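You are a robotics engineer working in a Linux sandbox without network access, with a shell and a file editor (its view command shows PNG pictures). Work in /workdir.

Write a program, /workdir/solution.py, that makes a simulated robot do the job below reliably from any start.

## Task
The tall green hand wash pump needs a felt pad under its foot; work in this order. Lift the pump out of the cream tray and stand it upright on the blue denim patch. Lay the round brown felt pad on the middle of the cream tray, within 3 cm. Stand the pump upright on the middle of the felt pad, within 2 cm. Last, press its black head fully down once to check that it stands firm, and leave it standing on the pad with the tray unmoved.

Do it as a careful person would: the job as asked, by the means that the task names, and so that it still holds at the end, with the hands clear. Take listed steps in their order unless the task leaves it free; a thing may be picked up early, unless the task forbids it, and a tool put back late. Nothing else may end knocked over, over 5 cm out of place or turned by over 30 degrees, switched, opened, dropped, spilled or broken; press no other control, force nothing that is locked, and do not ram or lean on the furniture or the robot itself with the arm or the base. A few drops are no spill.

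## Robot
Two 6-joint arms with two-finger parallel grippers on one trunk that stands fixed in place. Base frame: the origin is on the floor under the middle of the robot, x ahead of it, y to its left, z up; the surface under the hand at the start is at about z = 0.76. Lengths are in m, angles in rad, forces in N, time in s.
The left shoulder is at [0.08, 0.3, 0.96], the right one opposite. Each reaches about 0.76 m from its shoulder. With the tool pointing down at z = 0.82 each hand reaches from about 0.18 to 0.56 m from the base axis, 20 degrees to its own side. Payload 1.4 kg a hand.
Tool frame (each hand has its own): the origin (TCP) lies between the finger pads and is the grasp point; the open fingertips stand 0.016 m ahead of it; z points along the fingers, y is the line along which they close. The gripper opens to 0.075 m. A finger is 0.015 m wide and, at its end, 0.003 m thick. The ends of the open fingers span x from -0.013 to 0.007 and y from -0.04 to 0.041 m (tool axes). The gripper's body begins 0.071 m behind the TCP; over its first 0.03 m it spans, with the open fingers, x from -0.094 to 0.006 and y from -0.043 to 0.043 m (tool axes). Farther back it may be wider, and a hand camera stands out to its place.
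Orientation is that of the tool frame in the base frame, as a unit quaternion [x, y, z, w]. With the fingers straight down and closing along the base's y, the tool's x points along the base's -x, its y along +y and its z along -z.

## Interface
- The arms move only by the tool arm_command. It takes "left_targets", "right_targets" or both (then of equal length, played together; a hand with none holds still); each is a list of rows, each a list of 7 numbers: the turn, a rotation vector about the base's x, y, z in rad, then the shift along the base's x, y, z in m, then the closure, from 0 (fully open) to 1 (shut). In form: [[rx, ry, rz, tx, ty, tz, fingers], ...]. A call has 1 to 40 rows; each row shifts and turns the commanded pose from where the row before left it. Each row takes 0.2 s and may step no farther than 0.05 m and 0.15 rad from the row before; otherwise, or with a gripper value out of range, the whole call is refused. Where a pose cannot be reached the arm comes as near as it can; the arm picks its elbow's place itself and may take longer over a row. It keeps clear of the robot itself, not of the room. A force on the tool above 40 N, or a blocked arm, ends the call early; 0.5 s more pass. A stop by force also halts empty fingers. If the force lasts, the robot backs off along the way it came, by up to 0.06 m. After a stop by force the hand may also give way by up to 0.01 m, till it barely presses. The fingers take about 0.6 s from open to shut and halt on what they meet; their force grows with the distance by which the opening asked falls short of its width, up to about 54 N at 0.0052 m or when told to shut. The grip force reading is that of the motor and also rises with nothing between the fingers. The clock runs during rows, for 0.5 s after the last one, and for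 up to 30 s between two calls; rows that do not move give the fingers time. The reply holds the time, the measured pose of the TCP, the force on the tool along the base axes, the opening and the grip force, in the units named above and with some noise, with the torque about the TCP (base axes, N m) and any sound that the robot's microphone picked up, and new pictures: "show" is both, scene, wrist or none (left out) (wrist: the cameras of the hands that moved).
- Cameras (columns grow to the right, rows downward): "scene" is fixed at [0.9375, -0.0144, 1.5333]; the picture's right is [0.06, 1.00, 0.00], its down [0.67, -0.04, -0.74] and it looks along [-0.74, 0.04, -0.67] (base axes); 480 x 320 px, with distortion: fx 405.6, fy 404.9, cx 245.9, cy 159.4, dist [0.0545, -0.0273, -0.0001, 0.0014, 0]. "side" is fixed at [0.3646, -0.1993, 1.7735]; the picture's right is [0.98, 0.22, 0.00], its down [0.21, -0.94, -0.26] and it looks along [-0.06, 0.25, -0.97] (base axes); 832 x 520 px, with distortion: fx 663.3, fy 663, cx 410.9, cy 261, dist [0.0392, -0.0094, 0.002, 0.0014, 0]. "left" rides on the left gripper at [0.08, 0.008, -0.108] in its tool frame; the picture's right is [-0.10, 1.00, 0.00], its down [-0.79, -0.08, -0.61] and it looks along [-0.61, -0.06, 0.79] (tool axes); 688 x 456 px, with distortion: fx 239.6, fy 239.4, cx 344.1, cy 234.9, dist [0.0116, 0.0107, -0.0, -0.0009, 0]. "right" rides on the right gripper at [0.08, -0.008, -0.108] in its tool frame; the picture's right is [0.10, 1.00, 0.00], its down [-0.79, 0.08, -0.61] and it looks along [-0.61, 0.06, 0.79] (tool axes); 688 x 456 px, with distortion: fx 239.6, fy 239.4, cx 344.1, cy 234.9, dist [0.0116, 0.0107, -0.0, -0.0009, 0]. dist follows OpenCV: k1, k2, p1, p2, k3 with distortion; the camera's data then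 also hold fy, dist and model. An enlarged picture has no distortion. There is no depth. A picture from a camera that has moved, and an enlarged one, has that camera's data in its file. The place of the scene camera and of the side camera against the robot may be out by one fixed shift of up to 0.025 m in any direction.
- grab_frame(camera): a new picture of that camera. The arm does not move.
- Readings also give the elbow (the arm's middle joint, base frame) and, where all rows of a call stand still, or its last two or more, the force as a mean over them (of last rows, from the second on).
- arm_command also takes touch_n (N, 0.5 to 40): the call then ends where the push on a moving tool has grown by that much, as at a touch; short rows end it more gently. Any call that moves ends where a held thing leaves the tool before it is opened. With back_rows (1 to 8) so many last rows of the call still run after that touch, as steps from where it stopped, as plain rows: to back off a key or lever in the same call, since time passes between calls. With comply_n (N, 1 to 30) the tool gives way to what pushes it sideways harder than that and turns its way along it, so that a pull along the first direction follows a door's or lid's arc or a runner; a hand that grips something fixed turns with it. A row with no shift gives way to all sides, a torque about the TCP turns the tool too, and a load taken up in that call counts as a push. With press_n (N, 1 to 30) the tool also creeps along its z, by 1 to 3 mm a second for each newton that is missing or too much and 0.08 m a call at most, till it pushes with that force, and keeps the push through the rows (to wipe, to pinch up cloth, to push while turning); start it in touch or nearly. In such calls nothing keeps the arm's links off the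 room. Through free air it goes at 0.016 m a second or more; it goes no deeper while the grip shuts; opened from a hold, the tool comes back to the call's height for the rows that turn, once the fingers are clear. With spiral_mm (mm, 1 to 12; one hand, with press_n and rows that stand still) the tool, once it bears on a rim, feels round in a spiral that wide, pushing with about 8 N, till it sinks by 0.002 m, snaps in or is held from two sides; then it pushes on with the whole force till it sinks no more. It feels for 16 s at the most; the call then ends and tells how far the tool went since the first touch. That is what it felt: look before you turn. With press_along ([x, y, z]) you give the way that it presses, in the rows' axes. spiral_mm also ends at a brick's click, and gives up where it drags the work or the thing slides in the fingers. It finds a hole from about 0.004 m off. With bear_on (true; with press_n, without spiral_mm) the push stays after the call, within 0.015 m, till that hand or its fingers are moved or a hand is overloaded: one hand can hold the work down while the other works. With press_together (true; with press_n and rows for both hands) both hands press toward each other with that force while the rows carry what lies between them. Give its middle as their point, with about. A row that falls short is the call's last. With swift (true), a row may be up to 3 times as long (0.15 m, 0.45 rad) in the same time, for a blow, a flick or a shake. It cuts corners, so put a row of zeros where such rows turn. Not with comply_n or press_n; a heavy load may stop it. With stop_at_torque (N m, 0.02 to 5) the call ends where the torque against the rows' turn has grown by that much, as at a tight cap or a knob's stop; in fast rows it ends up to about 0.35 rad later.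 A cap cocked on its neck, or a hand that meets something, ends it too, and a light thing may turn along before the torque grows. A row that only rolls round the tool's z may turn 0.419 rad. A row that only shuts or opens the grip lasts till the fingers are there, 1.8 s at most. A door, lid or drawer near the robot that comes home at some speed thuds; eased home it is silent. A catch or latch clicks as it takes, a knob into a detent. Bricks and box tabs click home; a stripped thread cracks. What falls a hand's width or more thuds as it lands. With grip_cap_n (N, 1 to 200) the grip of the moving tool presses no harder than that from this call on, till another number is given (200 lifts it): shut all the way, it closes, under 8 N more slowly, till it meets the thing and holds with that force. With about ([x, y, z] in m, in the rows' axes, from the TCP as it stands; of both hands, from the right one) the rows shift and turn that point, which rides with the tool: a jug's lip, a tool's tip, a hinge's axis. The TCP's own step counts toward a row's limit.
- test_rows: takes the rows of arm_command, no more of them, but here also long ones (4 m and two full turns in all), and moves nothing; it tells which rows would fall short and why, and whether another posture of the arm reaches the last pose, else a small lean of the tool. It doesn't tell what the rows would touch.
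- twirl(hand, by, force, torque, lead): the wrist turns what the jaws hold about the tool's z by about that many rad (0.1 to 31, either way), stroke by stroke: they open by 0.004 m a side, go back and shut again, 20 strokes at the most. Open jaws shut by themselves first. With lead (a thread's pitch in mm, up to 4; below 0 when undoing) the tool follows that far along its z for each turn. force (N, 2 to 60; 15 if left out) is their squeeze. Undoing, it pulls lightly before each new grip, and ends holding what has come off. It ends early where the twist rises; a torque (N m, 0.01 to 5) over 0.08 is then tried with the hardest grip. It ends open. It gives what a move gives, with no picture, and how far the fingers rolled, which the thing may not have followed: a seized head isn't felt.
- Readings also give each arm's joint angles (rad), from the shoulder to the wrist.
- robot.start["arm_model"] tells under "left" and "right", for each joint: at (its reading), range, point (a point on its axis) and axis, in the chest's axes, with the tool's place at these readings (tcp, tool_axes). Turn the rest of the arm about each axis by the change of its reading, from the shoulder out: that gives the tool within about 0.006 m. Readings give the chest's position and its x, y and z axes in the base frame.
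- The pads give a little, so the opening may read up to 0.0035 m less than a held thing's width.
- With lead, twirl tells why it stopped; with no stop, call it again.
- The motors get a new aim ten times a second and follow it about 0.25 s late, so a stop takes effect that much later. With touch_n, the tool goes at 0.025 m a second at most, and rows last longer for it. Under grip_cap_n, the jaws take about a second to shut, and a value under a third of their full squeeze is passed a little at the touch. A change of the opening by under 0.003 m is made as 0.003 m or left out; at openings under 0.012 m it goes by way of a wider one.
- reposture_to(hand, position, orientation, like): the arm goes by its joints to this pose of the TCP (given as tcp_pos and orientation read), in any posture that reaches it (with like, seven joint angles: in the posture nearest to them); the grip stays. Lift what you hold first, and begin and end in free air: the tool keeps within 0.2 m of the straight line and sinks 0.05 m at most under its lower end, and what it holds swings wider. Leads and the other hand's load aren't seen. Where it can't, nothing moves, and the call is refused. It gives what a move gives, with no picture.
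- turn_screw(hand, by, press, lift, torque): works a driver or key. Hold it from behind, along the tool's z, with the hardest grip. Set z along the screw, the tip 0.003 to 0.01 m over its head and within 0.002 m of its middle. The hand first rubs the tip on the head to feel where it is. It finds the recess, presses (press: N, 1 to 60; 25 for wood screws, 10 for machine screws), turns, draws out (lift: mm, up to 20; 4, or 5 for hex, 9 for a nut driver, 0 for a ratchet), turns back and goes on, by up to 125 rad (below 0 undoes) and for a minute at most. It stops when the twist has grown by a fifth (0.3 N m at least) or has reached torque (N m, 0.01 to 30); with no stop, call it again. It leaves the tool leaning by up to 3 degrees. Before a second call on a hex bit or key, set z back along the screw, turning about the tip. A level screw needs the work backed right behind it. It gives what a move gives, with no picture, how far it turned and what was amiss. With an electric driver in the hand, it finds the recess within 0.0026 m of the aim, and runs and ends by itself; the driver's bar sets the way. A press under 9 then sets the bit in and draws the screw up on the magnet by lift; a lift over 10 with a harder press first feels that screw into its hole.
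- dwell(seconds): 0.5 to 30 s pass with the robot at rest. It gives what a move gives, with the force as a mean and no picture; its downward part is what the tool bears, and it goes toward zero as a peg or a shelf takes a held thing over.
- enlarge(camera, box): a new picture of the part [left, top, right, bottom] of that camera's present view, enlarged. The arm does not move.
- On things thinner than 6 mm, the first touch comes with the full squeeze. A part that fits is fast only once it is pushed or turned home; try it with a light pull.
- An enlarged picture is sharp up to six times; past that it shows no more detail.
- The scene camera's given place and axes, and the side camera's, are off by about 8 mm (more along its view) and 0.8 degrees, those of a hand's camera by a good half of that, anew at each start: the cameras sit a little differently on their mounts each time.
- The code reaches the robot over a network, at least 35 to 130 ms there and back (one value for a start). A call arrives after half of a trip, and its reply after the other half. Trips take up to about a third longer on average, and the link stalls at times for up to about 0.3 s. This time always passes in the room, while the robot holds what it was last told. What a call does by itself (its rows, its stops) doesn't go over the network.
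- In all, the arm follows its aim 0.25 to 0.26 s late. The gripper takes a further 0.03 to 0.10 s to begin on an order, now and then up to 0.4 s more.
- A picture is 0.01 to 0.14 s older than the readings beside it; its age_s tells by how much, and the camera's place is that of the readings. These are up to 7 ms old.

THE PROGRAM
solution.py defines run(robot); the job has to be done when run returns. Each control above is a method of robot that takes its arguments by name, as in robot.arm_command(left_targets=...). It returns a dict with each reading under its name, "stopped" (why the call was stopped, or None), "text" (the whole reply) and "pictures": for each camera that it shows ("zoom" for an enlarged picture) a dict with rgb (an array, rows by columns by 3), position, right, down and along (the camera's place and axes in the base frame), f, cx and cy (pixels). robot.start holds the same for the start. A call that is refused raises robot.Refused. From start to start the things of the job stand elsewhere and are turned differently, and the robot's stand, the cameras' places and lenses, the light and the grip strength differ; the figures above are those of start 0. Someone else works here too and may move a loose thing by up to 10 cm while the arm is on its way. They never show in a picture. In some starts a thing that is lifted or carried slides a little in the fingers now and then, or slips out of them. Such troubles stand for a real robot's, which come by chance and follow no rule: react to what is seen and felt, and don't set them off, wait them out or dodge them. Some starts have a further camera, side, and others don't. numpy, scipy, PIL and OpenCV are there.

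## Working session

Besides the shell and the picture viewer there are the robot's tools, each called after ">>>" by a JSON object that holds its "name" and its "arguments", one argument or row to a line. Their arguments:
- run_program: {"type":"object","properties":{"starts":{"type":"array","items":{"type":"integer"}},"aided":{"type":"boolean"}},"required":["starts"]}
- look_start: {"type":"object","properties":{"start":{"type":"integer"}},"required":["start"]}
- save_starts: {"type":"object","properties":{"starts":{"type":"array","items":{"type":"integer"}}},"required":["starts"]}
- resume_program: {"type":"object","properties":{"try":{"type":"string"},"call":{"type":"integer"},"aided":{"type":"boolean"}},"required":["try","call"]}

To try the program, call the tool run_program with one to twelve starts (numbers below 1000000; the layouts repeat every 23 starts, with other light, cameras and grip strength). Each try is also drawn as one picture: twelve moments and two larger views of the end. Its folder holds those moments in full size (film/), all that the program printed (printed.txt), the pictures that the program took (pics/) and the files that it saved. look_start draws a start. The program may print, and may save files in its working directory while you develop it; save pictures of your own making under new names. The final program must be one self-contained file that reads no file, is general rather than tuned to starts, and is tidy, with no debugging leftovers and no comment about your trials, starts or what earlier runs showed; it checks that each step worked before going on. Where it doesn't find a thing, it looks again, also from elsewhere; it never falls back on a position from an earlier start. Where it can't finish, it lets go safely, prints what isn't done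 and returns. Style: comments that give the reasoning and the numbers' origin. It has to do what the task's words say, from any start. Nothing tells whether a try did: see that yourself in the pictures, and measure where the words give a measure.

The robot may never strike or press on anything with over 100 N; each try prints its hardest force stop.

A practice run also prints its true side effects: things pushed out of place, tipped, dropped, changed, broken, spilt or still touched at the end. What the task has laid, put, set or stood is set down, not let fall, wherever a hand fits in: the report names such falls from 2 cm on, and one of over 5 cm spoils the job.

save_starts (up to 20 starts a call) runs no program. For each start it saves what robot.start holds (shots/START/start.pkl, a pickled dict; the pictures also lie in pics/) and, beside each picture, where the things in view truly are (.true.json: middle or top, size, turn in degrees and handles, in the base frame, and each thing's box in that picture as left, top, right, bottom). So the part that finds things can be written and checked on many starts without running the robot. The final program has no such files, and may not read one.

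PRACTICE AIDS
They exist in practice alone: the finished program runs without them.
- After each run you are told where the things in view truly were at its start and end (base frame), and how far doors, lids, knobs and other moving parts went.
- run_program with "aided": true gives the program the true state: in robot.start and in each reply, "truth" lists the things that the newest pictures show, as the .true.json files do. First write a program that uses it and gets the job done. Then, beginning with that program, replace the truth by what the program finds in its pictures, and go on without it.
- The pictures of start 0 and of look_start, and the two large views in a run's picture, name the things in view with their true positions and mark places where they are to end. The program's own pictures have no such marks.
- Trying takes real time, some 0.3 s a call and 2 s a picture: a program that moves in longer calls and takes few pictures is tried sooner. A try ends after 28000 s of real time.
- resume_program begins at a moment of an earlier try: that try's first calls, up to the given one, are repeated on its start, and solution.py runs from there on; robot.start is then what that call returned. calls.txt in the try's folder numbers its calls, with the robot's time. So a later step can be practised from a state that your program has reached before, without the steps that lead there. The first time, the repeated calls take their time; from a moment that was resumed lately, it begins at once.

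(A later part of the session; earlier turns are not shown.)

```bash
cd /workdir; cat src/d_job.py dev/hook.py
```

```text
LOOKOUTS = {"left": [(0.48, 0.05), (0.48, 0.28), (0.45, -0.15)],
            "right": [(0.48, 0.02), (0.48, -0.22), (0.45, 0.15)]}
TIP = np.array([0.003, 0.0, 0.016])
HOLD_HEIGHT, PUMP_WEIGHT, CARRY_HEIGHT = 0.105, 2.7, TABLE + 0.052
ATTEMPTS = 5


def apart(a, b):
    return np.linalg.norm((a - b)[:2])


class Job:
    def __init__(self, robot):
        self.robot, self.left, self.right = robot, Arm(robot, "left"), Arm(robot, "right")
        middle = np.r_[np.mean(WORK_AREA, 0), TABLE]
        self.pump, self.tray, self.pad = Pump(middle + Tray.FLOOR * UP), Tray(middle), Pad(middle)
        self.denim = None
        self.held = None        # while the pump is held: its foot and axes in the tool's axes
        self.lean = None
        self.between = np.zeros(3)   # a place as the left arm has it, less as the right arm has it

    # ---- seeing

    def look(self, arm, *things, anywhere=False):
        """Take a picture and find the things afresh; each may have been moved by 0.1 m."""
        view, found = arm.view(), []
        for thing in things:
            area = WORK_AREA if anywhere else (thing.pos[:2] - 0.12, thing.pos[:2] + 0.12)
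            if locate(view, thing, *area, found):
                found.append(thing)
        if found:
            arm.adopt(view)
        return view if len(found) == len(things) else None

    def watch(self, arm, point, back=0.2):
        yaw = arm.bearing(point)
        for back in back + np.array([0, -0.04, 0.04, -0.08, 0.08, 0.12, 0.16]):
            pose = np.r_[(point - back * heading(yaw))[:2], OVERHEAD - 0.015], tool_axes(yaw, np.radians(35))
            if arm.spare(*pose) > 0.05:
                break
        arm.travel(*pose)

    def find(self, arm, *things):
        """Look from where the hand is, then from other places, until all the things show."""
        view = self.look(arm, *things)
        for spot in [things[0].pos[:2], *LOOKOUTS[arm.side]]:
            if view:
                break
            self.watch(arm, np.r_[spot, TABLE], 0.17)
            view = self.look(arm, *things, anywhere=True)
        if not view:
            raise Setback("can't see the " + " and the ".join(type(thing).__name__.lower() for thing in things))
        return view

    def find_patch(self):
        """Have the left camera find the denim patch."""
        for spot, back in ((self.denim, 0.36), (self.denim, 0.3), (self.tray.pos, 0.24), (self.tray.pos + [0, -0.3, 0], 0.36)):
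            if spot is not None:
                self.watch(self.left, spot, back)
                denim = find_denim(self.left.view())
                if denim is not None:
                    self.denim = denim
                    return
        raise Setback("can't see the denim patch")

    def survey(self):
        for arm in (self.left, self.right):
            view = View(arm, self.robot.start["pictures"][arm.side])
            fingers = Fingers(view)
            fit(view, [fingers], reaches=(16, 12, 8, 5, 3, 2, 2))
            arm.mount_error = (view.tcp - fingers.pos) @ view.tool
        self.watch(self.left, np.r_[LOOKOUTS["left"][0], TABLE], 0.23)
        self.look(self.left, self.pump, self.tray, self.pad, anywhere=True)
        self.watch(self.left, self.tray.pos)
        self.denim = find_denim(self.find(self.left, self.pump, self.tray))
        print("denim", self.denim is not None and self.denim * 1000)
        self.tray_at_start = self.tray.pos
        if self.denim is None:
            self.find_patch()
        self.watch(self.right, self.pump.pos, 0.16)
        self.find(self.right, self.pump, self.tray)
        self.between = (self.tray_at_start - self.tray.pos) * [1, 1, 0]

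    # ---- the pump

    def facing(self, point, back, lean):
        yaw = self.right.bearing(point)
        for lean in lean - np.radians([0, 10, 20, 30]) * (back > 0.04):
            pose = point - back * heading(yaw), tool_axes(yaw, lean)
            if self.right.spare(*pose) > 0:
                break
        return pose

    def grasp_pump(self, goal):
        arm = self.right
        self.find(arm, self.pump)
        self.lean = max(np.radians([60, 70, 50]), key=lambda lean: min(0.1, *(
            arm.spare(*self.facing(place + HOLD_HEIGHT * UP, 0, lean)) for place in (self.pump.pos, goal))))
        for back, rise, go in ((0.11, 0.03, arm.travel), (0.055, 0.0, arm.go), (0.0, 0.0, arm.go)):
            aimed = self.pump.pos
            go(*self.facing(aimed + (HOLD_HEIGHT + rise) * UP, back, self.lean), 0.003 + back / 20)
            if not self.look(arm, self.pump) or apart(self.pump.pos, aimed) > 0.008 + back / 5:
                raise Setback("the pump isn't where it was")
        arm.go(*self.facing(self.pump.pos + HOLD_HEIGHT * UP, 0, self.lean), 0.003)
        arm.shut(40)
        tcp, tool = arm.pose
        self.held = (self.pump.pos - tcp) @ tool, tool.T
        self.see_in_hand()

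    def holds_pump(self):
        return self.held is not None and abs(self.right.width - 2 * Pump.RADIUS) < 0.005

    def held_pump(self, slack):
        tcp, tool = self.right.pose
        return Pump(tcp + tool @ self.held[0], tool @ self.held[1], slack)

    def see_in_hand(self):
        """Find where the pump sits in the fingers; it may have slid down in them."""
        if not self.holds_pump():
            raise Setback("the pump isn't in the fingers")
        view, trials = self.right.view(), []
        for slid in (0, 0.012, 0.024):
            pump = self.held_pump((0.003, 0.003, 0.01, 0.04, 0.04, 0.04))
            pump.pos -= slid * UP
            fit(view, [pump], reaches=(16, 12, 8, 5, 3, 2, 2))
            trials.append(pump)
        pump = max(trials, key=lambda trial: trial.support)
        if pump.seen:
            self.held = (pump.pos - view.tcp) @ view.tool, view.tool.T @ pump.axes

    def holding_pose(self, foot):
        """The right hand's pose that has the held pump upright with its foot here."""
        axes = tool_axes(self.right.bearing(foot), self.lean)
        axes = turn(np.cross(axes @ self.held[1][:, 2], UP)) @ axes
        return foot - axes @ self.held[0], axes

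    def carry(self, *places):
        arm = self.right
        for place in (self.held_pump(0).pos, *places):
            arm.go(*self.holding_pose(np.r_[place[:2], CARRY_HEIGHT]), 0.004, 0.015, PUMP_WEIGHT)
            self.see_in_hand()

    def spy(self, height_slack):
        """The held pump as the left camera sees it."""
        view = self.left.view()
        pump = self.held_pump((0.03, 0.03, height_slack, 0.03, 0.03, 0.03))
        pump.pos += self.between
        if not locate(view, pump, pump.pos[:2] - 0.03, pump.pos[:2] + 0.03, calibrate=False):
            raise Setback("the left camera can't see the held pump")
        return pump

    def set_down(self, foot):
        arm = self.right
        arm.go(*self.holding_pose(foot + 0.016 * UP), 0.003, 0.012)
        if not arm.touch_down(*self.holding_pose(foot), 0.03):
            raise Setback("the pump met nothing to stand on")

    def let_go(self, height):
        arm = self.right
        arm.move(*arm.pose, 0.01, load=0)
        self.pump, self.held = Pump(np.r_[self.held_pump(0).pos[:2], height]), None
        arm.open_to(Arm.WIDEST)
        self.back_off()

    def back_off(self):
        arm = self.right
        pos = arm.pos
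        arm.go(*self.facing(pos + 0.005 * UP, 0.055, self.lean), 0.01, 0.015)
        arm.go(*self.facing(pos + 0.03 * UP, 0.11, self.lean))

    def pump_to_denim(self):
        if self.held is None:
            self.grasp_pump(self.denim)
        for _ in range(3):
            aimed = self.denim
            self.carry(aimed - self.between)
            self.find_patch()
            print("denim", self.denim * 1000)
            if apart(self.denim, aimed) < 0.015:
                break
        self.set_down(self.denim - self.between)
        self.let_go(self.denim[2])
        view = self.find(self.right, self.pump)
        ring = self.pump.pos + 0.032 * heading(self.right.bearing(self.pump.pos) + np.linspace(1.4, 4.9, 16))
        print("ring", view.denim_at(ring).mean(), view.shows(view.project(ring)).mean())
        if view.denim_at(ring).sum() < 0.7 * view.shows(view.project(ring)).sum():
            raise Setback("the pump isn't on the denim patch")

    # ---- the pad

    def pad_grip(self, view):
        """Heading off the arm's own, lean and opening with which the left hand fits round the pad."""
        arm, choices = self.left, []
        others = clutter(view, self.pad.pos, 0.16)
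        others = others[(self.tray.inside(others) < -0.04) & (np.linalg.norm(others - self.pad.pos, axis=1) > 0.025)]
        for lean in np.radians([25, 35, 45]):
            if self.tip_pose(self.tray.pos + 0.06 * UP, 0, lean)[2] < 0.1:
                continue
            for twist in np.radians(np.arange(-100, 101, 20)):
                pos, axes, spare = self.tip_pose(self.pad.pos, twist, lean)
                if min(spare, self.tip_pose(self.pad.pos + 0.07 * UP, twist, lean)[2]) < 0.05:
                    continue
                skin = pos + Fingers.skin(0.044) @ axes.T
                room = np.hypot(self.tray.inside(skin), np.maximum(skin[:, 2] - TABLE - Tray.RIM, 0)).min()
                if len(others):
                    across = np.linalg.norm((skin[:, None] - others)[..., :2], axis=-1).min(1)
                    room = min(room, np.hypot(across, np.maximum(skin[:, 2] - TABLE - 0.06, 0)).min())
                choices.append((min(room, 0.018) - 0.003 * abs(twist) - 0.01 * lean, twist, lean, room))
        if not choices:
            raise Setback("the pad is out of reach")
        print("grip", np.array(max(choices)) * [1000, 57.3, 57.3, 1000], len(others))
        return max(choices)[1:3]

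    def tip_pose(self, place, twist, lean):
        axes = tool_axes(self.left.bearing(place) + twist, lean)
        pos = place - axes @ TIP
        return pos, axes, self.left.spare(pos, axes)

    def holds_pad(self):
        return self.left.closure == 1 and abs(self.left.width - 2 * Pad.RADIUS + 0.002) < 0.005

    def pad_off_middle(self):
        self.watch(self.left, self.tray.pos)
        self.find(self.left, self.pad, self.tray)
        return apart(self.pad.pos, self.tray.pos)

    def lay_pad(self):
        arm = self.left
        self.watch(arm, self.pad.pos, 0.1)
        view = self.find(arm, self.pad, self.tray)
        self.pad.pos[2] = TABLE + Tray.FLOOR * (self.tray.inside(self.pad.pos) > 0)
        twist, lean = self.pad_grip(view)
        arm.open_to(0.044)
        for rise, go in ((0.07, arm.travel), (0.018, arm.go)):
            aimed = self.pad.pos
            go(*self.tip_pose(aimed + rise * UP, twist, lean)[:2], 0.002 + rise / 25)
            if not self.look(arm, self.pad) or apart(self.pad.pos, aimed) > 0.004 + rise / 5:
                raise Setback("the pad isn't where it was")
        if not arm.touch_down(*self.tip_pose(self.pad.pos, twist, lean)[:2]):
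            raise Setback("the fingers didn't reach the table")
        arm.shut(10)
        for place, turned in ((self.pad.pos, twist), (self.tray.pos, 0)):
            if not self.holds_pad():
                raise Setback("the pad isn't in the fingers")
            arm.go(*self.tip_pose(np.r_[place[:2], TABLE + 0.047], turned, lean)[:2], 0.004, 0.02)
        self.look(arm, self.tray)
        middle = self.tray.pos + Tray.FLOOR * UP
        arm.go(*self.tip_pose(middle + 0.016 * UP, 0, lean)[:2], 0.003, 0.02)
        arm.touch_down(*self.tip_pose(middle, 0, lean)[:2])
        arm.open_to(0.044)
        self.pad = Pad(middle)
        arm.go(arm.pos + 0.05 * UP, arm.pose[1], 0.01, 0.015)
        arm.open_to(Arm.WIDEST)
        if self.pad_off_middle() > 0.015:
            raise Setback("the pad isn't on the middle of the tray")

    def pump_to_pad(self):
        arm = self.right
        self.grasp_pump(self.tray.pos)
        self.carry(self.tray.pos - self.between + self.tray.axes @ [0, -0.065, 0])
        if self.pad_off_middle() > 0.022:
            self.pump_to_denim()
            self.lay_pad()
            raise Setback("the pad had left the middle of the tray")
        top = np.r_[self.pad.pos[:2], TABLE + Tray.FLOOR + Pad.HEIGHT]
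        self.carry(top - self.between)
        for touching in (False, True, True, True):
            if touching:
                self.set_down(top - self.between)
                self.between[2] = top[2] - self.held_pump(0).pos[2]
            else:
                arm.go(*self.holding_pose(top + 0.02 * UP - self.between), 0.003, 0.012)
            pump = self.spy(0.001 if touching else 0.004)
            self.between = pump.pos - self.held_pump(0).pos
            self.held = self.held[0], arm.pose[1].T @ pump.axes
            print("spy", (pump.pos - top) * 1000, self.between * 1000, np.degrees(pump.axes[:2, 2]))
            if touching and apart(pump.pos, top) < 0.0035:
                break
            if touching:
                arm.move(arm.pos + 0.01 * UP, arm.pose[1], 0.01)
        self.let_go(top[2])
        pump = Pump(top)
        if not locate(self.left.view(), pump, top[:2] - 0.05, top[:2] + 0.05, calibrate=False):
            raise Setback("the pump isn't standing upright on the pad")
        print("onpad", (pump.pos - top) * 1000)
        if apart(pump.pos, top) > 0.008:
            raise Setback("the pump isn't on the middle of the pad")
        self.watch(arm, self.pump.pos)
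        self.find(arm, self.pump)
        self.stood_at, self.pump = self.pump.pos, pump

    # ---- pressing

    def tip_height(self):
        """How far the left fingertips are above the pump's foot, as their own camera sees it."""
        view = self.left.view()
        pump = Pump(self.pump.pos, slack=(0.004, 0.004, 0.01, 0.02, 0.02, 0.02))
        fit(view, [pump])
        return (view.tcp + view.tool @ TIP - pump.pos) @ pump.axes[:, 2]

    def touch_head(self):
        arm = self.left
        self.find(arm, self.pump)
        for lean in np.radians([35, 40, 45, 50, 60]):
            if self.tip_pose(self.pump.pos + (Pump.TOP + 0.03) * UP, 0, lean)[2] > 0.15:
                break
        arm.shut(30)
        for back, rise in ((0.06, 0.03), (0.0, 0.016)):
            aimed = self.pump.pos
            above = aimed + (Pump.TOP + rise) * UP - back * heading(arm.bearing(aimed))
            arm.go(*self.tip_pose(above, 0, lean)[:2], 0.003 + back / 20, 0.02)
            if not self.look(arm, self.pump) or apart(self.pump.pos, aimed) > 0.012:
                raise Setback("the pump isn't where it was")
        if not arm.touch_down(*self.tip_pose(self.pump.pos + Pump.TOP * UP, 0, lean)[:2]):
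            raise Setback("the fingers missed the pump's head")

    def press(self):
        arm = self.left
        touch, axes = arm.pose
        heights, sink = [self.tip_height()], 0.002
        print("tip", heights[0] * 1000, arm.hardest_push())
        for load in np.linspace(0, min(arm.hardest_push(), 17), 11)[1:]:
            before, axes = arm.pose
            arm.move(np.r_[touch[:2], before[2] - sink], axes, 0.01, -load)
            sink = np.clip(before[2] - arm.pos[2], 0.0005, 0.003)
            heights.append(self.tip_height())
            print("tip", load, heights[-1] * 1000)
            if heights[0] - heights[-1] > 0.009 and heights[-3] - heights[-1] < 0.001:
                break
        rise = (touch[2] - arm.pos[2]) / 5
        for load in np.linspace(load, 0, 6)[1:]:
            arm.move(np.r_[touch[:2], arm.pos[2] + rise], arm.pose[1], 0.012, -load)
        arm.go(touch + 0.025 * UP, axes, 0.005, 0.012)
        self.watch(arm, self.pump.pos)
        if heights[0] - heights[-1] < 0.01:
            raise Setback("the head didn't go fully down")
        self.pump.pos = self.stood_at
        if not self.look(self.right, self.pump) or apart(self.pump.pos, self.stood_at) > 0.006:
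            raise Setback("the pump didn't stay on the pad")

    # ---- setbacks

    def free_hands(self):
        arm = self.right
        if self.holds_pump():
            self.carry(self.pump.pos)
            self.set_down(self.pump.pos)
            self.let_go(self.pump.pos[2])
        elif arm.pos[2] < OVERHEAD - 0.02:
            if self.held is not None:
                self.pump.pos[:2], self.held = self.held_pump(0).pos[:2], None
            arm.move(*arm.pose, 0.01, load=0)
            arm.open_to(Arm.WIDEST)
            self.back_off()
        arm = self.left
        if self.holds_pad():
            arm.touch_down(*arm.pose, 0.06)
            arm.open_to(0.044)
        arm.go(np.r_[arm.pos[:2], OVERHEAD + 0.01], arm.pose[1], 0.01, 0.025, load=0)
        arm.open_to(Arm.WIDEST)

    def attempt(self, step, times):
        for _ in range(times):
            try:
                step()
                return True
            except Setback as setback:
                print("Setback:", setback)
                self.free_hands()
        return False


def run(robot):
    job = Job(robot)
    for step in (job.survey, job.pump_to_denim, job.lay_pad, job.pump_to_pad, job.touch_head, job.press):
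        if not job.attempt(step, 1 if step == job.press else ATTEMPTS):
            print("Not done:", step.__name__)
            return


# ======== development hooks ========
import pickle as _pk, traceback as _tb, sys as _sys, os as _os
np.set_printoptions(precision=1, suppress=True, linewidth=220)
_L = []; _F = None; _N = [0]; _TR = {}
def _w(*a): print(*a, file=_F); _F.flush()
class _R:
    def __init__(s, r): s.r = r; s.start = r.start; s.Refused = r.Refused; s.n = 0; s.last = r.start; s.tr(r.start)
    def tr(s, r):
        for t in r.get('truth') or []: _TR[t['name']] = t
    def __getattr__(s, name):
        def f(**k):
            r = getattr(s.r, name)(**k); s.n += 1; _N[0] = s.n; s.tr(r)
            if 'time' in r: s.last = r
            if r.get('stopped'): _w('   !! STOPPED', r['stopped'])
            for key in r:
                if 'sound' in key or 'short' in key or 'hear' in key or 'reach' in key: _w('   !!', key, r[key])
            if name == 'grab_frame':
                tt = [(n, _TR[m]) for n, m in (('pump', 'hand wash pump'), ('pad', 'felt pad'), ('head', 'hand wash pump head'), ('tray', 'guest tray'), ('denim', 'denim patch')) if any(t['name'] == m for t in r.get('truth') or [])]
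                _w(s.n, 'PIC', k['camera'], ' '.join('%s %s %s' % (n, t['centre'] if n != 'head' else '', t.get('tilt', t.get('now'))) for n, t in tt))
            _L.append((name, k, {a: b for a, b in r.items() if a != 'pictures'}))
            return r
        return f
def _draw(view, things, sc=2):
    im = np.clip(view.rgb - 12, 0, 255).astype(np.uint8)[..., ::-1].copy()
    im = cv2.resize(im, None, fx=sc, fy=sc, interpolation=cv2.INTER_CUBIC)
    T = lambda a: tuple(np.clip((a + .5) * sc - .5, -99, 9999).round().astype(int).tolist())
    for t in things:
        _, px, n, cues = t.outline(view); o, w = view.edges(px, n, cues, 2); sh = t.visible(view, px)
        for a, oo, ww, s in zip(px, o, w, sh):
            if s: cv2.circle(im, T(a), 1, (255, 0, 0) if ww > 0 and abs(oo) < 1.2 else (0, 0, 255), -1)
    return im
_move = Arm.move
def _move2(s, pos, axes, *a, **k):
    p0 = s.pos; r = _move(s, pos, axes, *a, **k); p, R = s.pose; l = s.robot.last
    _w(_N[0], s.side[0], 'mv', ((pos - p0) * 1000), 'at', p * 1000, 'err', (p - pos) * 1000, np.degrees(turn_between(axes, R)), 'F', np.array(l[s.side + '_contact_force']), 'w %.1f' % (s.width * 1000))
    return r
Arm.move = _move2
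_send = Arm.send
def _send2(s, steps, *a, **k):
    r = _send(s, steps, *a, **k)
    if not np.any(steps): _w(_N[0], s.side[0], 'grip', '%.2f' % s.closure, 'w %.1f' % (s.width * 1000), s.robot.last[s.side + '_grip_force'], 'at', s.pos * 1000)
    return r
Arm.send = _send2
_V = []
_vinit = View.__init__
def _vinit2(s, arm, pic):
    _vinit(s, arm, pic); s.n = _N[0]; s.things = {}; s.tcp0, s.tool0 = s.tcp, s.tool
    s.rec = dict(n=s.n, side=arm.side, pic={**pic, 'rgb': cv2.imencode('.png', np.asarray(pic['rgb']))[1]}, arm={k: copy.deepcopy(v) for k, v in vars(arm).items() if k not in ('robot', 'chain')}, truth=copy.deepcopy(_TR), calls=[])
    _flush(); _V.append(s); _RECS.append(s.rec)
_RECS = []
def _flush():
    while len(_V) > 0:
        v = _V.pop(0); im = _draw(v, list(v.things.values())); cv2.putText(im, '%d %s' % (v.n, v.arm.side), (310, 24), 0, .8, (0, 255, 255), 2)
        cv2.imwrite('v%03d%s.jpg' % (v.n, v.arm.side[0]), im)
View.__init__ = _vinit2
def _desc(t): return '%s %.2f/%d %s tilt %s' % (type(t).__name__, t.support, t.points, t.pos * 1000, np.degrees(t.axes[:2, 2]))
_depth = [0]
_locate = locate
def locate(view, thing, *a, **k):
    view.rec['calls'].append(('locate', type(thing).__name__, dict(vars(thing)), [x for x in a[:2]], view.offset))
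    _depth[0] += 1; p0 = thing.pos.copy()
    try: r = _locate(view, thing, *a, **k)
    finally: _depth[0] -= 1
    if r: view.things[type(thing).__name__] = copy.copy(thing)
    _w('     locate', _desc(thing) if r else type(thing).__name__ + ' NOT FOUND', 'moved', (thing.pos - p0) * 1000, 'dtcp', (view.tcp - view.tcp0) * 1000, np.degrees(turn_between(view.tool0, view.tool)))
    return r
_fit = fit
def fit(view, things, *a, **k):
    p0 = things[0].pos.copy()
    if not _depth[0]: view.rec['calls'].append(('fit', type(things[0]).__name__, dict(vars(things[0])), [], view.offset))
    r = _fit(view, things, *a, **k)
    if not _depth[0]:
        for t in things: view.things[type(t).__name__] = copy.copy(t); _w('     fit', _desc(t), 'moved', (t.pos - p0) * 1000)
    return r
for _n, _f in list(vars(Job).items()):
    if callable(_f) and not _n.startswith('_') and _n not in ('look', 'holding_pose', 'spy', 'see_in_hand', 'facing', 'holds_pump', 'held_pump', 'tip_pose', 'holds_pad', 'tip_height', 'attempt') and not isinstance(_f, staticmethod):
        def _mk(n, f):
            def g(*a, **k):
                if n not in getattr(Job, 'QUIET', ()): _w('==', n)
                return f(*a, **k)
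            g.__name__ = n
            return g
        setattr(Job, _n, _mk(_n, _f))
_print = print
_run = run
def run(robot):
    global _F, print
    _F = open('trace.txt', 'w')
    def print(*a, **k):
        if 'file' not in k: _print('   >>', *a, file=_F)
        if 'file' in k or str(a[0])[:1].isupper(): _print(*a, **k)
    r = _R(robot)
    try: _run(r)
    except Exception: _print(_tb.format_exc()[-900:]); _w(_tb.format_exc())
    finally:
        _flush(); _pk.dump(dict(log=_L, views=_RECS, start={k: v for k, v in robot.start.items() if k != 'pictures'}), open('log.pkl', 'wb'))
        _print('calls', r.n, 'pics', len(_RECS), 'time', r.last['time'])
```

```bash
cd /workdir; cut -c1-210 runs/011_start0/trace.txt | sed -n 1,150p
```

```text
== survey
     fit Fingers 0.96/77 [395.  299.4 881. ] tilt [-0.1 -0.4] moved [-2.4  2.  -3.8]
     fit Fingers 0.94/75 [ 400.9 -299.2  877.3] tilt [0.1 0.4] moved [ 2.9  1.3 -6.9]
== watch
1 l mv [  0.    0.  100.2] at [397.  297.3 982. ] err [-0.4 -0.1 -3. ] [ 0.   0.6 -0. ] F [-2.7  0.2 -2.5] w 75.0
2 l mv [-114.6 -129.6  -12. ] at [282.6 167.9 973.2] err [0.2 0.2 3.2] [-0.4 -0.3 -0.1] F [2.9 0.1 1.3] w 75.0
3 PIC left pump [0.435, 0.05, 0.84] 0 pad [0.432, 0.267, 0.762] 0 head  -0.0 tray [0.435, 0.05, 0.777] 0 denim [0.432, -0.218, 0.763] None
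     locate Pump 1.00/76 [435.3  59.3 764. ] tilt [0. 0.] moved [-59.7  29.3  -0. ] dtcp [ 1.3  4.5 -0.9] [ 1.7 -0.6 -0.1]
     locate Tray 0.90/86 [441.3  55.9 759.9] tilt [ 0. -0.] moved [-53.7  25.9  -0.1] dtcp [ 3.9  3.2 -1.8] [ 1.3 -1.1 -0. ]
     locate Pad 1.00/32 [433.2 273.9 759.9] tilt [ 0. -0.] moved [-61.8 243.9  -0.1] dtcp [ 3.8  3.5 -1.4] [ 1.4 -1.1  0.1]
== watch
4 l mv [-13.4  -7.2  -1.8] at [273.3 164.3 970.8] err [0.3 0.  0.8] [ 0.1 -0.2 -0. ] F [3.  0.  1.2] w 75.0
== find
5 PIC left pump [0.435, 0.05, 0.84] 0 pad [0.432, 0.267, 0.762] 0 head  -0.0 tray [0.435, 0.05, 0.777] 0 denim [0.432, -0.218, 0.763] None
     locate Pump 1.00/76 [440.3  57.3 764.4] tilt [0. 0.] moved [-0.9  0.2  0.1] dtcp [-0.   0.2 -0.3] [0.  0.  0.1]
     locate Tray 0.89/85 [441.3  56.6 759.8] tilt [ 0. -0.] moved [-0.4 -0.1 -0. ] dtcp [ 0.2  0.1 -0.3] [ 0.  -0.   0.1]
   >> denim [ 438.6 -208.   764. ]
== watch
6 r mv [  0.    0.  100.8] at [ 397.3 -300.8  979.8] err [-0.7 -0.3 -5.2] [0.  0.8 0. ] F [-0.9 -0.3 -2. ] w 75.0
7 r mv [-73.4 248.5  -9.8] at [324.8 -53.3 974.3] err [ 0.9 -1.   4.3] [ 0.5 -0.5 -0. ] F [2.4 1.  1. ] w 75.0
== find
8 PIC right pump [0.435, 0.05, 0.84] 0 pad [0.432, 0.267, 0.762] 0 head  -0.0 tray [0.435, 0.05, 0.777] 0 denim [0.432, -0.218, 0.763] None
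     locate Pump 1.00/76 [439.5  44.1 764.5] tilt [0. 0.] moved [ -1.1 -13.    0. ] dtcp [  4.1 -12.3  -9.8] [-4.6 -1.4  0.1]
     locate Tray 0.89/84 [438.3  42.1 759.8] tilt [ 0. -0.] moved [ -3.  -14.5   0. ] dtcp [  3.1 -13.5  -9.4] [-4.8 -1.2  0.2]
== pump_to_denim
== grasp_pump
== find
9 PIC right pump [0.435, 0.05, 0.84] 0 pad [0.432, 0.267, 0.762] 0 head  -0.0 tray [0.435, 0.05, 0.777] 0 denim [0.432, -0.218, 0.763] None
     locate Pump 1.00/76 [437.8  42.3 764.5] tilt [0. 0.] moved [0.3 0.3 0. ] dtcp [ 0.1  0.2 -0.1] [ 0. -0.  0.]
10 r mv [ 0.   0.  20.2] at [327.6 -67.  984. ] err [-0.5 -0.4 -1. ] [-0.2  0.2  0.1] F [ 1.4 -0.4 -3.2] w 75.0
11 r mv [28.7 35.5  1. ] at [356.9 -30.5 987.3] err [0.6 1.  2.3] [ 0.3 -0.2 -0.2] F [2.4 2.2 1. ] w 75.0
12 r mv [ -0.6  -1.  -87.8] at [355.9 -31.2 898.7] err [-0.4  0.4 -0.8] [ 0.3 -0.1  0.3] F [-0.2 -0.5  2.3] w 75.0
13 PIC right pump [0.435, 0.05, 0.84] 0 pad [0.432, 0.267, 0.762] 0 head  -0.0 tray [0.435, 0.05, 0.777] 0 denim [0.432, -0.218, 0.763] None
     locate Pump 0.95/72 [436.3  41.3 764.5] tilt [0. 0.] moved [-1.6 -0.9  0. ] dtcp [-0.3  0.  -0.6] [-0.3 -0.2  0.5]
14 r mv [ 39.9  35.5 -28.6] at [395.4   4.2 871.8] err [-0.1 -0.2  2.3] [-0.4 -0.1 -0.2] F [-2.4 -1.8  2.3] w 75.0
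15 PIC right pump [0.435, 0.05, 0.84] 0 pad [0.432, 0.267, 0.762] 0 head  -0.0 tray [0.435, 0.05, 0.777] 0 denim [0.432, -0.218, 0.763] None
     locate Pump 0.91/69 [433.7  43.6 764.5] tilt [0. 0.] moved [-2.6  2.3 -0. ] dtcp [-0.2 -0.3  0.4] [ 0.1  0.1 -0.1]
16 r mv [38.4 39.7 -2.7] at [434.2  43.9 870.2] err [0.5 0.3 0.7] [ 0.4 -0.3 -0.1] F [-1.8 -2.6  0.8] w 75.0
17 PIC right pump [0.435, 0.05, 0.84] 0 pad [0.432, 0.267, 0.762] 0 head  -0.0 tray [0.435, 0.05, 0.777] 0 denim [0.432, -0.218, 0.763] None
     locate Pump 0.86/59 [432.2  44.2 764.5] tilt [0. 0.] moved [-1.5  0.6  0. ] dtcp [-0.8 -0.5 -0.3] [-0.2  0.1  0.1]
18 r mv [-1.2  0.8 -0.4] at [432.3  44.4 868.9] err [ 0.2  0.2 -0.6] [-0.1  0.2  0.1] F [-2.1 -2.   0.7] w 75.0
19 r grip 1.00 w 46.1 32.7 at [431.6  43.8 867.7]
20 PIC right pump [0.434, 0.051, 0.84] 0 pad [0.432, 0.267, 0.762] 0 head  -0.0 tray [0.435, 0.05, 0.777] 0 denim [0.432, -0.218, 0.763] None
     fit Pump 0.88/53 [432.3  44.9 764.4] tilt [-0.6 -0.1] moved [ 0.2  0.7 -0.1]
     fit Pump 0.79/41 [432.7  45.7 753.6] tilt [-1.7 -2.4] moved [0.6 1.4 1.1]
     fit Pump 0.78/42 [432.7  45.3 738.4] tilt [-0.1  0.3] moved [ 0.6  1.  -2.1]
== carry
21 r mv [ 1.1  0.2 47.6] at [434.5  44.1 912.9] err [ 1.9  0.2 -2.3] [-0.1 -0.2 -0.1] F [-0.7  0.  -5.1] w 46.1
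22 PIC right pump [0.434, 0.052, 0.884] 1 pad [0.432, 0.267, 0.762] 0 head  -0.0 tray [0.435, 0.05, 0.777] 0 denim [0.432, -0.218, 0.763] None
     fit Pump 0.85/50 [434.5  45.4 809.1] tilt [-0.4 -0.3] moved [-0.1  0.3 -0.6]
     fit Pump 0.88/45 [434.4  45.3 798.4] tilt [-1.5 -2.3] moved [-0.2  0.3  0.6]
     fit Pump 0.76/42 [434.5  45.4 784.8] tilt [-1.3 -1.9] moved [-0.1  0.3 -0.9]
23 r mv [   5.7 -265.3   13.5] at [ 440.3 -219.3  929.6] err [0.1 1.9 3.1] [ 0.2 -0.6  0.5] F [ 3.9  1.3 -2.7] w 46.1
24 PIC right pump [0.445, -0.208, 0.904] 2 pad [0.432, 0.267, 0.762] 0 head  -0.0 tray [0.435, 0.05, 0.777] 0 denim [0.432, -0.218, 0.763] None
     fit Pump 0.78/40 [ 437.7 -220.5  817. ] tilt [-1.6 -0.5] moved [ 0.6 -0.2  1.9]
     fit Pump 0.76/41 [ 437.9 -220.5  797.8] tilt [-1.2 -0.3] moved [ 0.9 -0.2 -5.3]
     fit Pump 0.74/40 [ 437.9 -220.5  797.8] tilt [-1.2 -0.3] moved [ 0.9 -0.2  6.7]
== find_patch
== watch
25 l mv [-49.9 -83.7  -0.5] at [222.4  80.4 967.2] err [-1.2 -0.2 -2.8] [0.2 0.5 0.3] F [-1.3  3.5 -0.8] w 75.0
26 PIC left pump [0.445, -0.208, 0.904] 2 pad [0.432, 0.267, 0.762] 0 head  -0.0 tray [0.435, 0.05, 0.777] 0 denim [0.432, -0.218, 0.763] None
   >> denim [ 445.2 -214.7  764. ]
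== set_down
27 r mv [  7.7  -7.8 -37.1] at [ 447.1 -227.7  892.8] err [-1.  -0.6  0.3] [ 0.1  0.3 -0.2] F [-1.4 -0.5 -0.2] w 46.1
28 r mv [  1.    0.6 -10.3] at [ 449.1 -227.8  883. ] err [ 1.1 -0.7  0.5] [ 0.  -0.1 -0.2] F [-0.3  0.7 -0.5] w 46.1
29 r mv [ 0.  0. -2.] at [ 449.2 -227.6  881.5] err [0.1 0.2 0.5] [ 0. -0. -0.] F [0.4 0.  0.5] w 46.1
30 r mv [ 0.  0. -2.] at [ 449.2 -227.8  879. ] err [-0.  -0.1 -0.6] [ 0. -0. -0.] F [-0.3 -0.1  0.4] w 46.1
31 r mv [ 0.  0. -2.] at [ 449.3 -227.5  877.4] err [0.1 0.3 0.4] [-0.  0.  0.] F [-0.2 -0.2 -0.2] w 46.1
32 r mv [ 0.  0. -2.] at [ 448.3 -228.3  874.6] err [-1.  -0.8 -0.8] [-0.1 -0.  -0.1] F [ 0.8  0.9 -0.6] w 46.1
33 r mv [ 0.  0. -2.] at [ 448.  -228.2  873. ] err [-0.3  0.1  0.4] [ 0. -0. -0.] F [0.3 0.3 0. ] w 46.1
34 r mv [ 0.  0. -2.] at [ 448.6 -228.1  871.3] err [0.5 0.1 0.2] [ 0.  -0.1  0. ] F [-0.5  0.9 -0.2] w 46.1
35 r mv [ 0.  0. -2.] at [ 448.6 -228.3  868.4] err [ 0.1 -0.2 -0.9] [-0.   0.1  0. ] F [-0.1  0.9 -0.2] w 46.1
36 r mv [ 0.  0. -2.] at [ 448.5 -228.2  866.9] err [-0.1  0.1  0.5] [ 0.  0. -0.] F [-0.2  1.   0. ] w 46.1
37 r mv [ 0.  0. -2.] at [ 449.3 -227.8  866.2] err [0.8 0.4 1.3] [ 0.1 -0.2  0. ] F [1.6 0.1 1.7] w 46.1
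38 r mv [ 0.  0. -2.] at [ 451.  -227.7  865.5] err [1.7 0.1 1.3] [ 0.  -0.5 -0. ] F [-1.4  1.4  0.4] w 46.1
== let_go
39 r mv [0. 0. 0.] at [ 450.2 -227.9  864. ] err [-0.7 -0.2 -1.5] [-0.   0.1  0.3] F [-1.9  0.6  3.3] w 46.1
40 r grip 0.00 w 75.0 0.1 at [ 449.  -228.1  863. ]
== back_off
41 r mv [-54.1 -10.    5. ] at [ 393.  -237.5  864.4] err [-1.9  0.6 -3.6] [-0.1  0.7 -0.3] F [ 4.4  1.9 -0.8] w 75.0
42 r mv [-52.2 -10.6  28.6] at [ 341.1 -248.4  894.5] err [ 0.3 -0.3  1.5] [-0.1  0.1  0.2] F [ 4.1  1.6 -1.3] w 75.0
== find
43 PIC right pump [0.453, -0.217, 0.84] 1 pad [0.432, 0.267, 0.762] 0 head  -0.0 tray [0.435, 0.05, 0.777] 0 denim [0.432, -0.218, 0.763] None
     locate Pump 0.93/71 [ 445.5 -229.6  764. ] tilt [-0.  0.] moved [-0.4  0.2 -0. ] dtcp [1.  1.  1.4] [ 0.5 -0.1 -0. ]
   >> ring 1.0 1.0
== lay_pad
== watch
44 l mv [111.1 200.5   2.8] at [334.2 280.8 971.4] err [ 0.8 -0.1  1.4] [ 0.5 -0.  -0.2] F [-2.4  0.  -2.2] w 75.0
== find
45 PIC left pump [0.453, -0.217, 0.84] 1 pad [0.432, 0.267, 0.762] 0 head  -0.0 tray [0.435, 0.05, 0.777] 0 denim [0.432, -0.218, 0.763] None
     locate Pad 1.00/32 [436.5 277.7 759.9] tilt [ 0. -0.] moved [ 3.3  3.8 -0. ] dtcp [ 0.5 -0.1  1.7] [-0.  -0.3 -0.1]
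     locate Tray 0.89/92 [445.3  57.4 759.8] tilt [ 0. -0.] moved [ 7.  15.3 -0.1] dtcp [ 0.1 -1.4  2.6] [-0.3 -0.4 -0.3]
== pad_grip
   >> grip [13.6  0.  25.  59.2] 111
46 l grip 0.41 w 44.0 0.0 at [334.4 279.5 974.1]
47 l mv [98.7 -4.4 10.9] at [433.7 275.2 985.4] err [0.6 0.1 0.4] [-0.3 -0.2  0.1] F [-3.7 -0.5 -0.9] w 44.0
48 l mv [  -0.6   -0.1 -139.7] at [432.3 274.7 846.8] err [-0.8 -0.4  1. ] [ 0.1 -0.3 -0. ] F [-0.8 -0.2  2.4] w 44.0
49 PIC left pump [0.453, -0.217, 0.84] 1 pad [0.432, 0.267, 0.762] 0 head  -0.0 tray [0.435, 0.05, 0.777] 0 denim [0.432, -0.218, 0.763] None
     locate Pad 1.00/32 [436.3 270.2 760. ] tilt [ 0. -0.] moved [-0.9 -4.6 -0. ] dtcp [-0.1  0.2  1.5] [ 0.  -0.2  0. ]
50 l mv [  0.   -4.4 -54.5] at [433.  270.3 794.3] err [ 0.7 -0.3  0.5] [-0.2 -0.1  0.1] F [-2.3  1.6  2.8] w 44.0
51 PIC left pump [0.453, -0.217, 0.84] 1 pad [0.432, 0.267, 0.762] 0 head  -0.0 tray [0.435, 0.05, 0.777] 0 denim [0.432, -0.218, 0.763] None
     locate Pad 1.00/32 [436.2 268.8 760. ] tilt [ 0. -0.] moved [-0.2 -1.4  0. ] dtcp [ 0.1 -0.1 -0.2] [-0.   0.  -0.1]
52 l mv [ -0.9  -1.  -12.4] at [431.7 269.5 780.8] err [-0.4  0.4 -1. ] [ 0.4  0.3 -0. ] F [1.1 0.8 1. ] w 44.0
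53 l mv [ 0.  0. -2.] at [431.  269.7 779. ] err [-0.7  0.2  0.2] [ 0. -0.  0.] F [ 0.6 -0.1  1.9] w 44.0
54 l mv [ 0.  0. -2.] at [431.1 269.8 778.6] err [0.1 0.1 1.6] [-0.  -0.1 -0. ] F [-0.5  0.7  3.8] w 44.0
55 l mv [ 0.  0. -2.] at [431.1 269.8 778.5] err [-0.   0.   1.9] [-0.  0. -0.] F [-1.   0.2  5.2] w 44.0
56 l grip 1.00 w 26.4 11.8 at [432.5 271.4 778.5]
57 l mv [-0.4 -2.2 44.3] at [430.8 267.7 816.1] err [-1.4 -1.5 -6.7] [-0.3  0.8 -0.3] F [ 1.2  0.2 -2.8] w 26.4
58 l mv [1.4 1.5 6.7] at [432.8 269.5 823.2] err [0.7 0.3 0.4] [ 0.1 -0.1  0.1] F [ 0.6 -0.1 -1.5] w 26.4
59 l mv [   9.1 -209.9   -0.4] at [442.1  59.1 826.2] err [ 0.2 -0.4  3.4] [-0.6 -0.4 -0. ] F [-2.4  2.1  1.7] w 26.4
60 PIC left pump [0.453, -0.217, 0.84] 1 pad [0.442, 0.059, 0.808] 2 head  -0.0 tray [0.435, 0.05, 0.777] 0 denim [0.432, -0.218, 0.763] None
     locate Tray 0.71/52 [434.6  42.3 759.8] tilt [-0.  -0.1] moved [-10.7 -15.1   0.1] dtcp [-3.1  0.5 -2.7] [-0.3  0.9 -1.3]
61 l mv [ -7.8 -15.  -27.9] at [431.1  45.4 795.6] err [-0.1  0.8 -0. ] [ 0.   0.1 -0.2] F [0.4 0.3 1.2] w 26.4
62 l mv [  0.1  -0.8 -10. ] at [431.2  44.5 784.9] err [-0.  -0.1 -0.7] [ 0.   0.1 -0.2] F [0.6 0.3 1.9] w 26.4
63 l mv [ 0.  0. -2.] at [431.3  43.8 782.9] err [ 0.1 -0.7  0. ] [ 0. -0.  0.] F [-0.2  0.4  1.3] w 26.4
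64 l mv [ 0.  0. -2.] at [431.4  43.8 782.4] err [ 0.1 -0.   1.5] [-0.  0. -0.] F [-0.3  1.2  4.6] w 26.3
65 l mv [ 0.  0. -2.] at [431.2  43.7 782.1] err [-0.2 -0.1  1.7] [0. 0. 0.] F [-0.2  1.3  3.3] w 26.3
66 l grip 0.41 w 44.3 0.2 at [432.6  44.1 782.5]
67 l mv [ 0.  0. 50.] at [431.5  45.  824.3] err [-1.1  0.9 -8.3] [ 0.5  0.6 -0. ] F [ 1.7 -0.8 -2.4] w 44.3
68 l grip 0.00 w 75.0 0.0 at [431.5  44.9 825.1]
== pad_off_middle
== watch
69 l mv [  0.    0.  159.9] at [431.8  44.6 980.9] err [ 0.3 -0.2 -4.1] [-0.1  0.  -0. ] F [-0.9  1.9 -1.8] w 75.0
70 l mv [-162.   111.1  -10.9] at [269.8 155.8 977. ] err [-0.1  0.   7. ] [-0.6 -0.2  0.2] F [ 2.9 -1.4  2.1] w 75.0
== find
71 PIC left pump [0.453, -0.217, 0.84] 1 pad [0.432, 0.038, 0.766] 0 head  -0.0 tray [0.432, 0.044, 0.777] 0 denim [0.432, -0.218, 0.763] None
     locate Pad 1.00/32 [433.5  33.9 763.8] tilt [0. 0.] moved [-1.1 -8.4 -0. ] dtcp [ 0.9 -0.4  1.5] [-0.2 -0.3  0. ]
     locate Tray 0.86/89 [431.3  43.7 759.9] tilt [ 0. -0.] moved [-3.3  1.4  0.1] dtcp [ 0.9  1.6 -0.5] [ 0.6 -0.5 -0.9]
== pump_to_pad
== grasp_pump
== find
72 PIC right pump [0.453, -0.217, 0.84] 1 pad [0.432, 0.038, 0.766] 0 head  -0.0 tray [0.432, 0.044, 0.777] 0 denim [0.432, -0.218, 0.763] None
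     locate Pump 0.95/72 [ 445.6 -229.   763.8] tilt [-0.  0.] moved [ 0.   0.6 -0.1] dtcp [0.2 0.1 0.3] [ 0. -0. -0.]
73 r mv [-5.  -1.6  2.6] at [ 337.1 -248.6  898.7] err [-0.3  0.3 -0.1] [ 0.1 -0.4 -0. ] F [ 2.8  0.1 -0.7] w 75.0
74 PIC right pump [0.453, -0.217, 0.84] 1 pad [0.432, 0.038, 0.766] 0 head  -0.0 tray [0.432, 0.044, 0.777] 0 denim [0.432, -0.218, 0.763] None
     locate Pump 0.95/72 [ 445.7 -228.6  763.9] tilt [-0.  0.] moved [0.1 0.4 0. ] dtcp [ 0. -0. -0.] [-0.  0. -0.]
75 r mv [ 54.4  10.  -29.8] at [ 391.8 -237.5  867.6] err [ 0.2  1.1 -1.2] [-0.2  0.4  0.3] F [-2.6 -1.   1.2] w 75.0
76 PIC right pump [0.453, -0.217, 0.84] 1 pad [0.432, 0.038, 0.766] 0 head  -0.0 tray [0.432, 0.044, 0.777] 0 denim [0.432, -0.218, 0.763] None
     locate Pump 0.95/72 [ 446.1 -227.5  763.8] tilt [-0.  0.] moved [ 0.4  1.2 -0. ] dtcp [0.2 0.1 0.6] [ 0.  -0.1 -0. ]
77 r mv [54.1 10.   0.6] at [ 445.3 -227.7  868.6] err [-0.7 -0.2 -0.2] [0.3 0.  0.1] F [-4.2 -0.6  0.4] w 75.0
78 PIC right pump [0.453, -0.217, 0.84] 1 pad [0.432, 0.038, 0.766] 0 head  -0.0 tray [0.432, 0.044, 0.777] 0 denim [0.432, -0.218, 0.763] None
     locate Pump 0.83/59 [ 446.6 -227.6  763.8] tilt [-0. -0.] moved [ 0.6 -0.1 -0.1] dtcp [-0.1 -0.3  0.5] [-0.1  0.1 -0. ]
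79 r mv [ 1.4  0.4 -0.3] at [ 447.8 -228.9  870.8] err [ 1.2 -1.4  2. ] [-0.  -0.4 -0.6] F [-2.2 -1.9  1. ] w 75.0
80 r grip 1.00 w 45.9 32.0 at [ 447.5 -228.5  869.5]
81 PIC right pump [0.453, -0.219, 0.84] 2 pad [0.432, 0.038, 0.766] 0 head  -0.0 tray [0.432, 0.044, 0.777] 0 denim [0.432, -0.218, 0.763] None
     fit Pump 0.72/38 [ 447.1 -226.3  763.5] tilt [-0.9 -1.5] moved [ 0.4  1.3 -0.3]
     fit Pump 0.84/43 [ 446.8 -226.2  754.2] tilt [-1.9 -2. ] moved [0.1 1.4 2.4]
     fit Pump 0.78/40 [ 446.6 -225.8  732.6] tilt [-1.6 -1.9] moved [-0.1  1.8 -7.2]
== carry
82 r mv [ 3.9  4.1 57.8] at [ 452.1 -224.1  926.5] err [ 0.6  0.3 -0.7] [ 0.2 -0.3 -0.1] F [ 0.1  0.3 -5. ] w 45.9
```

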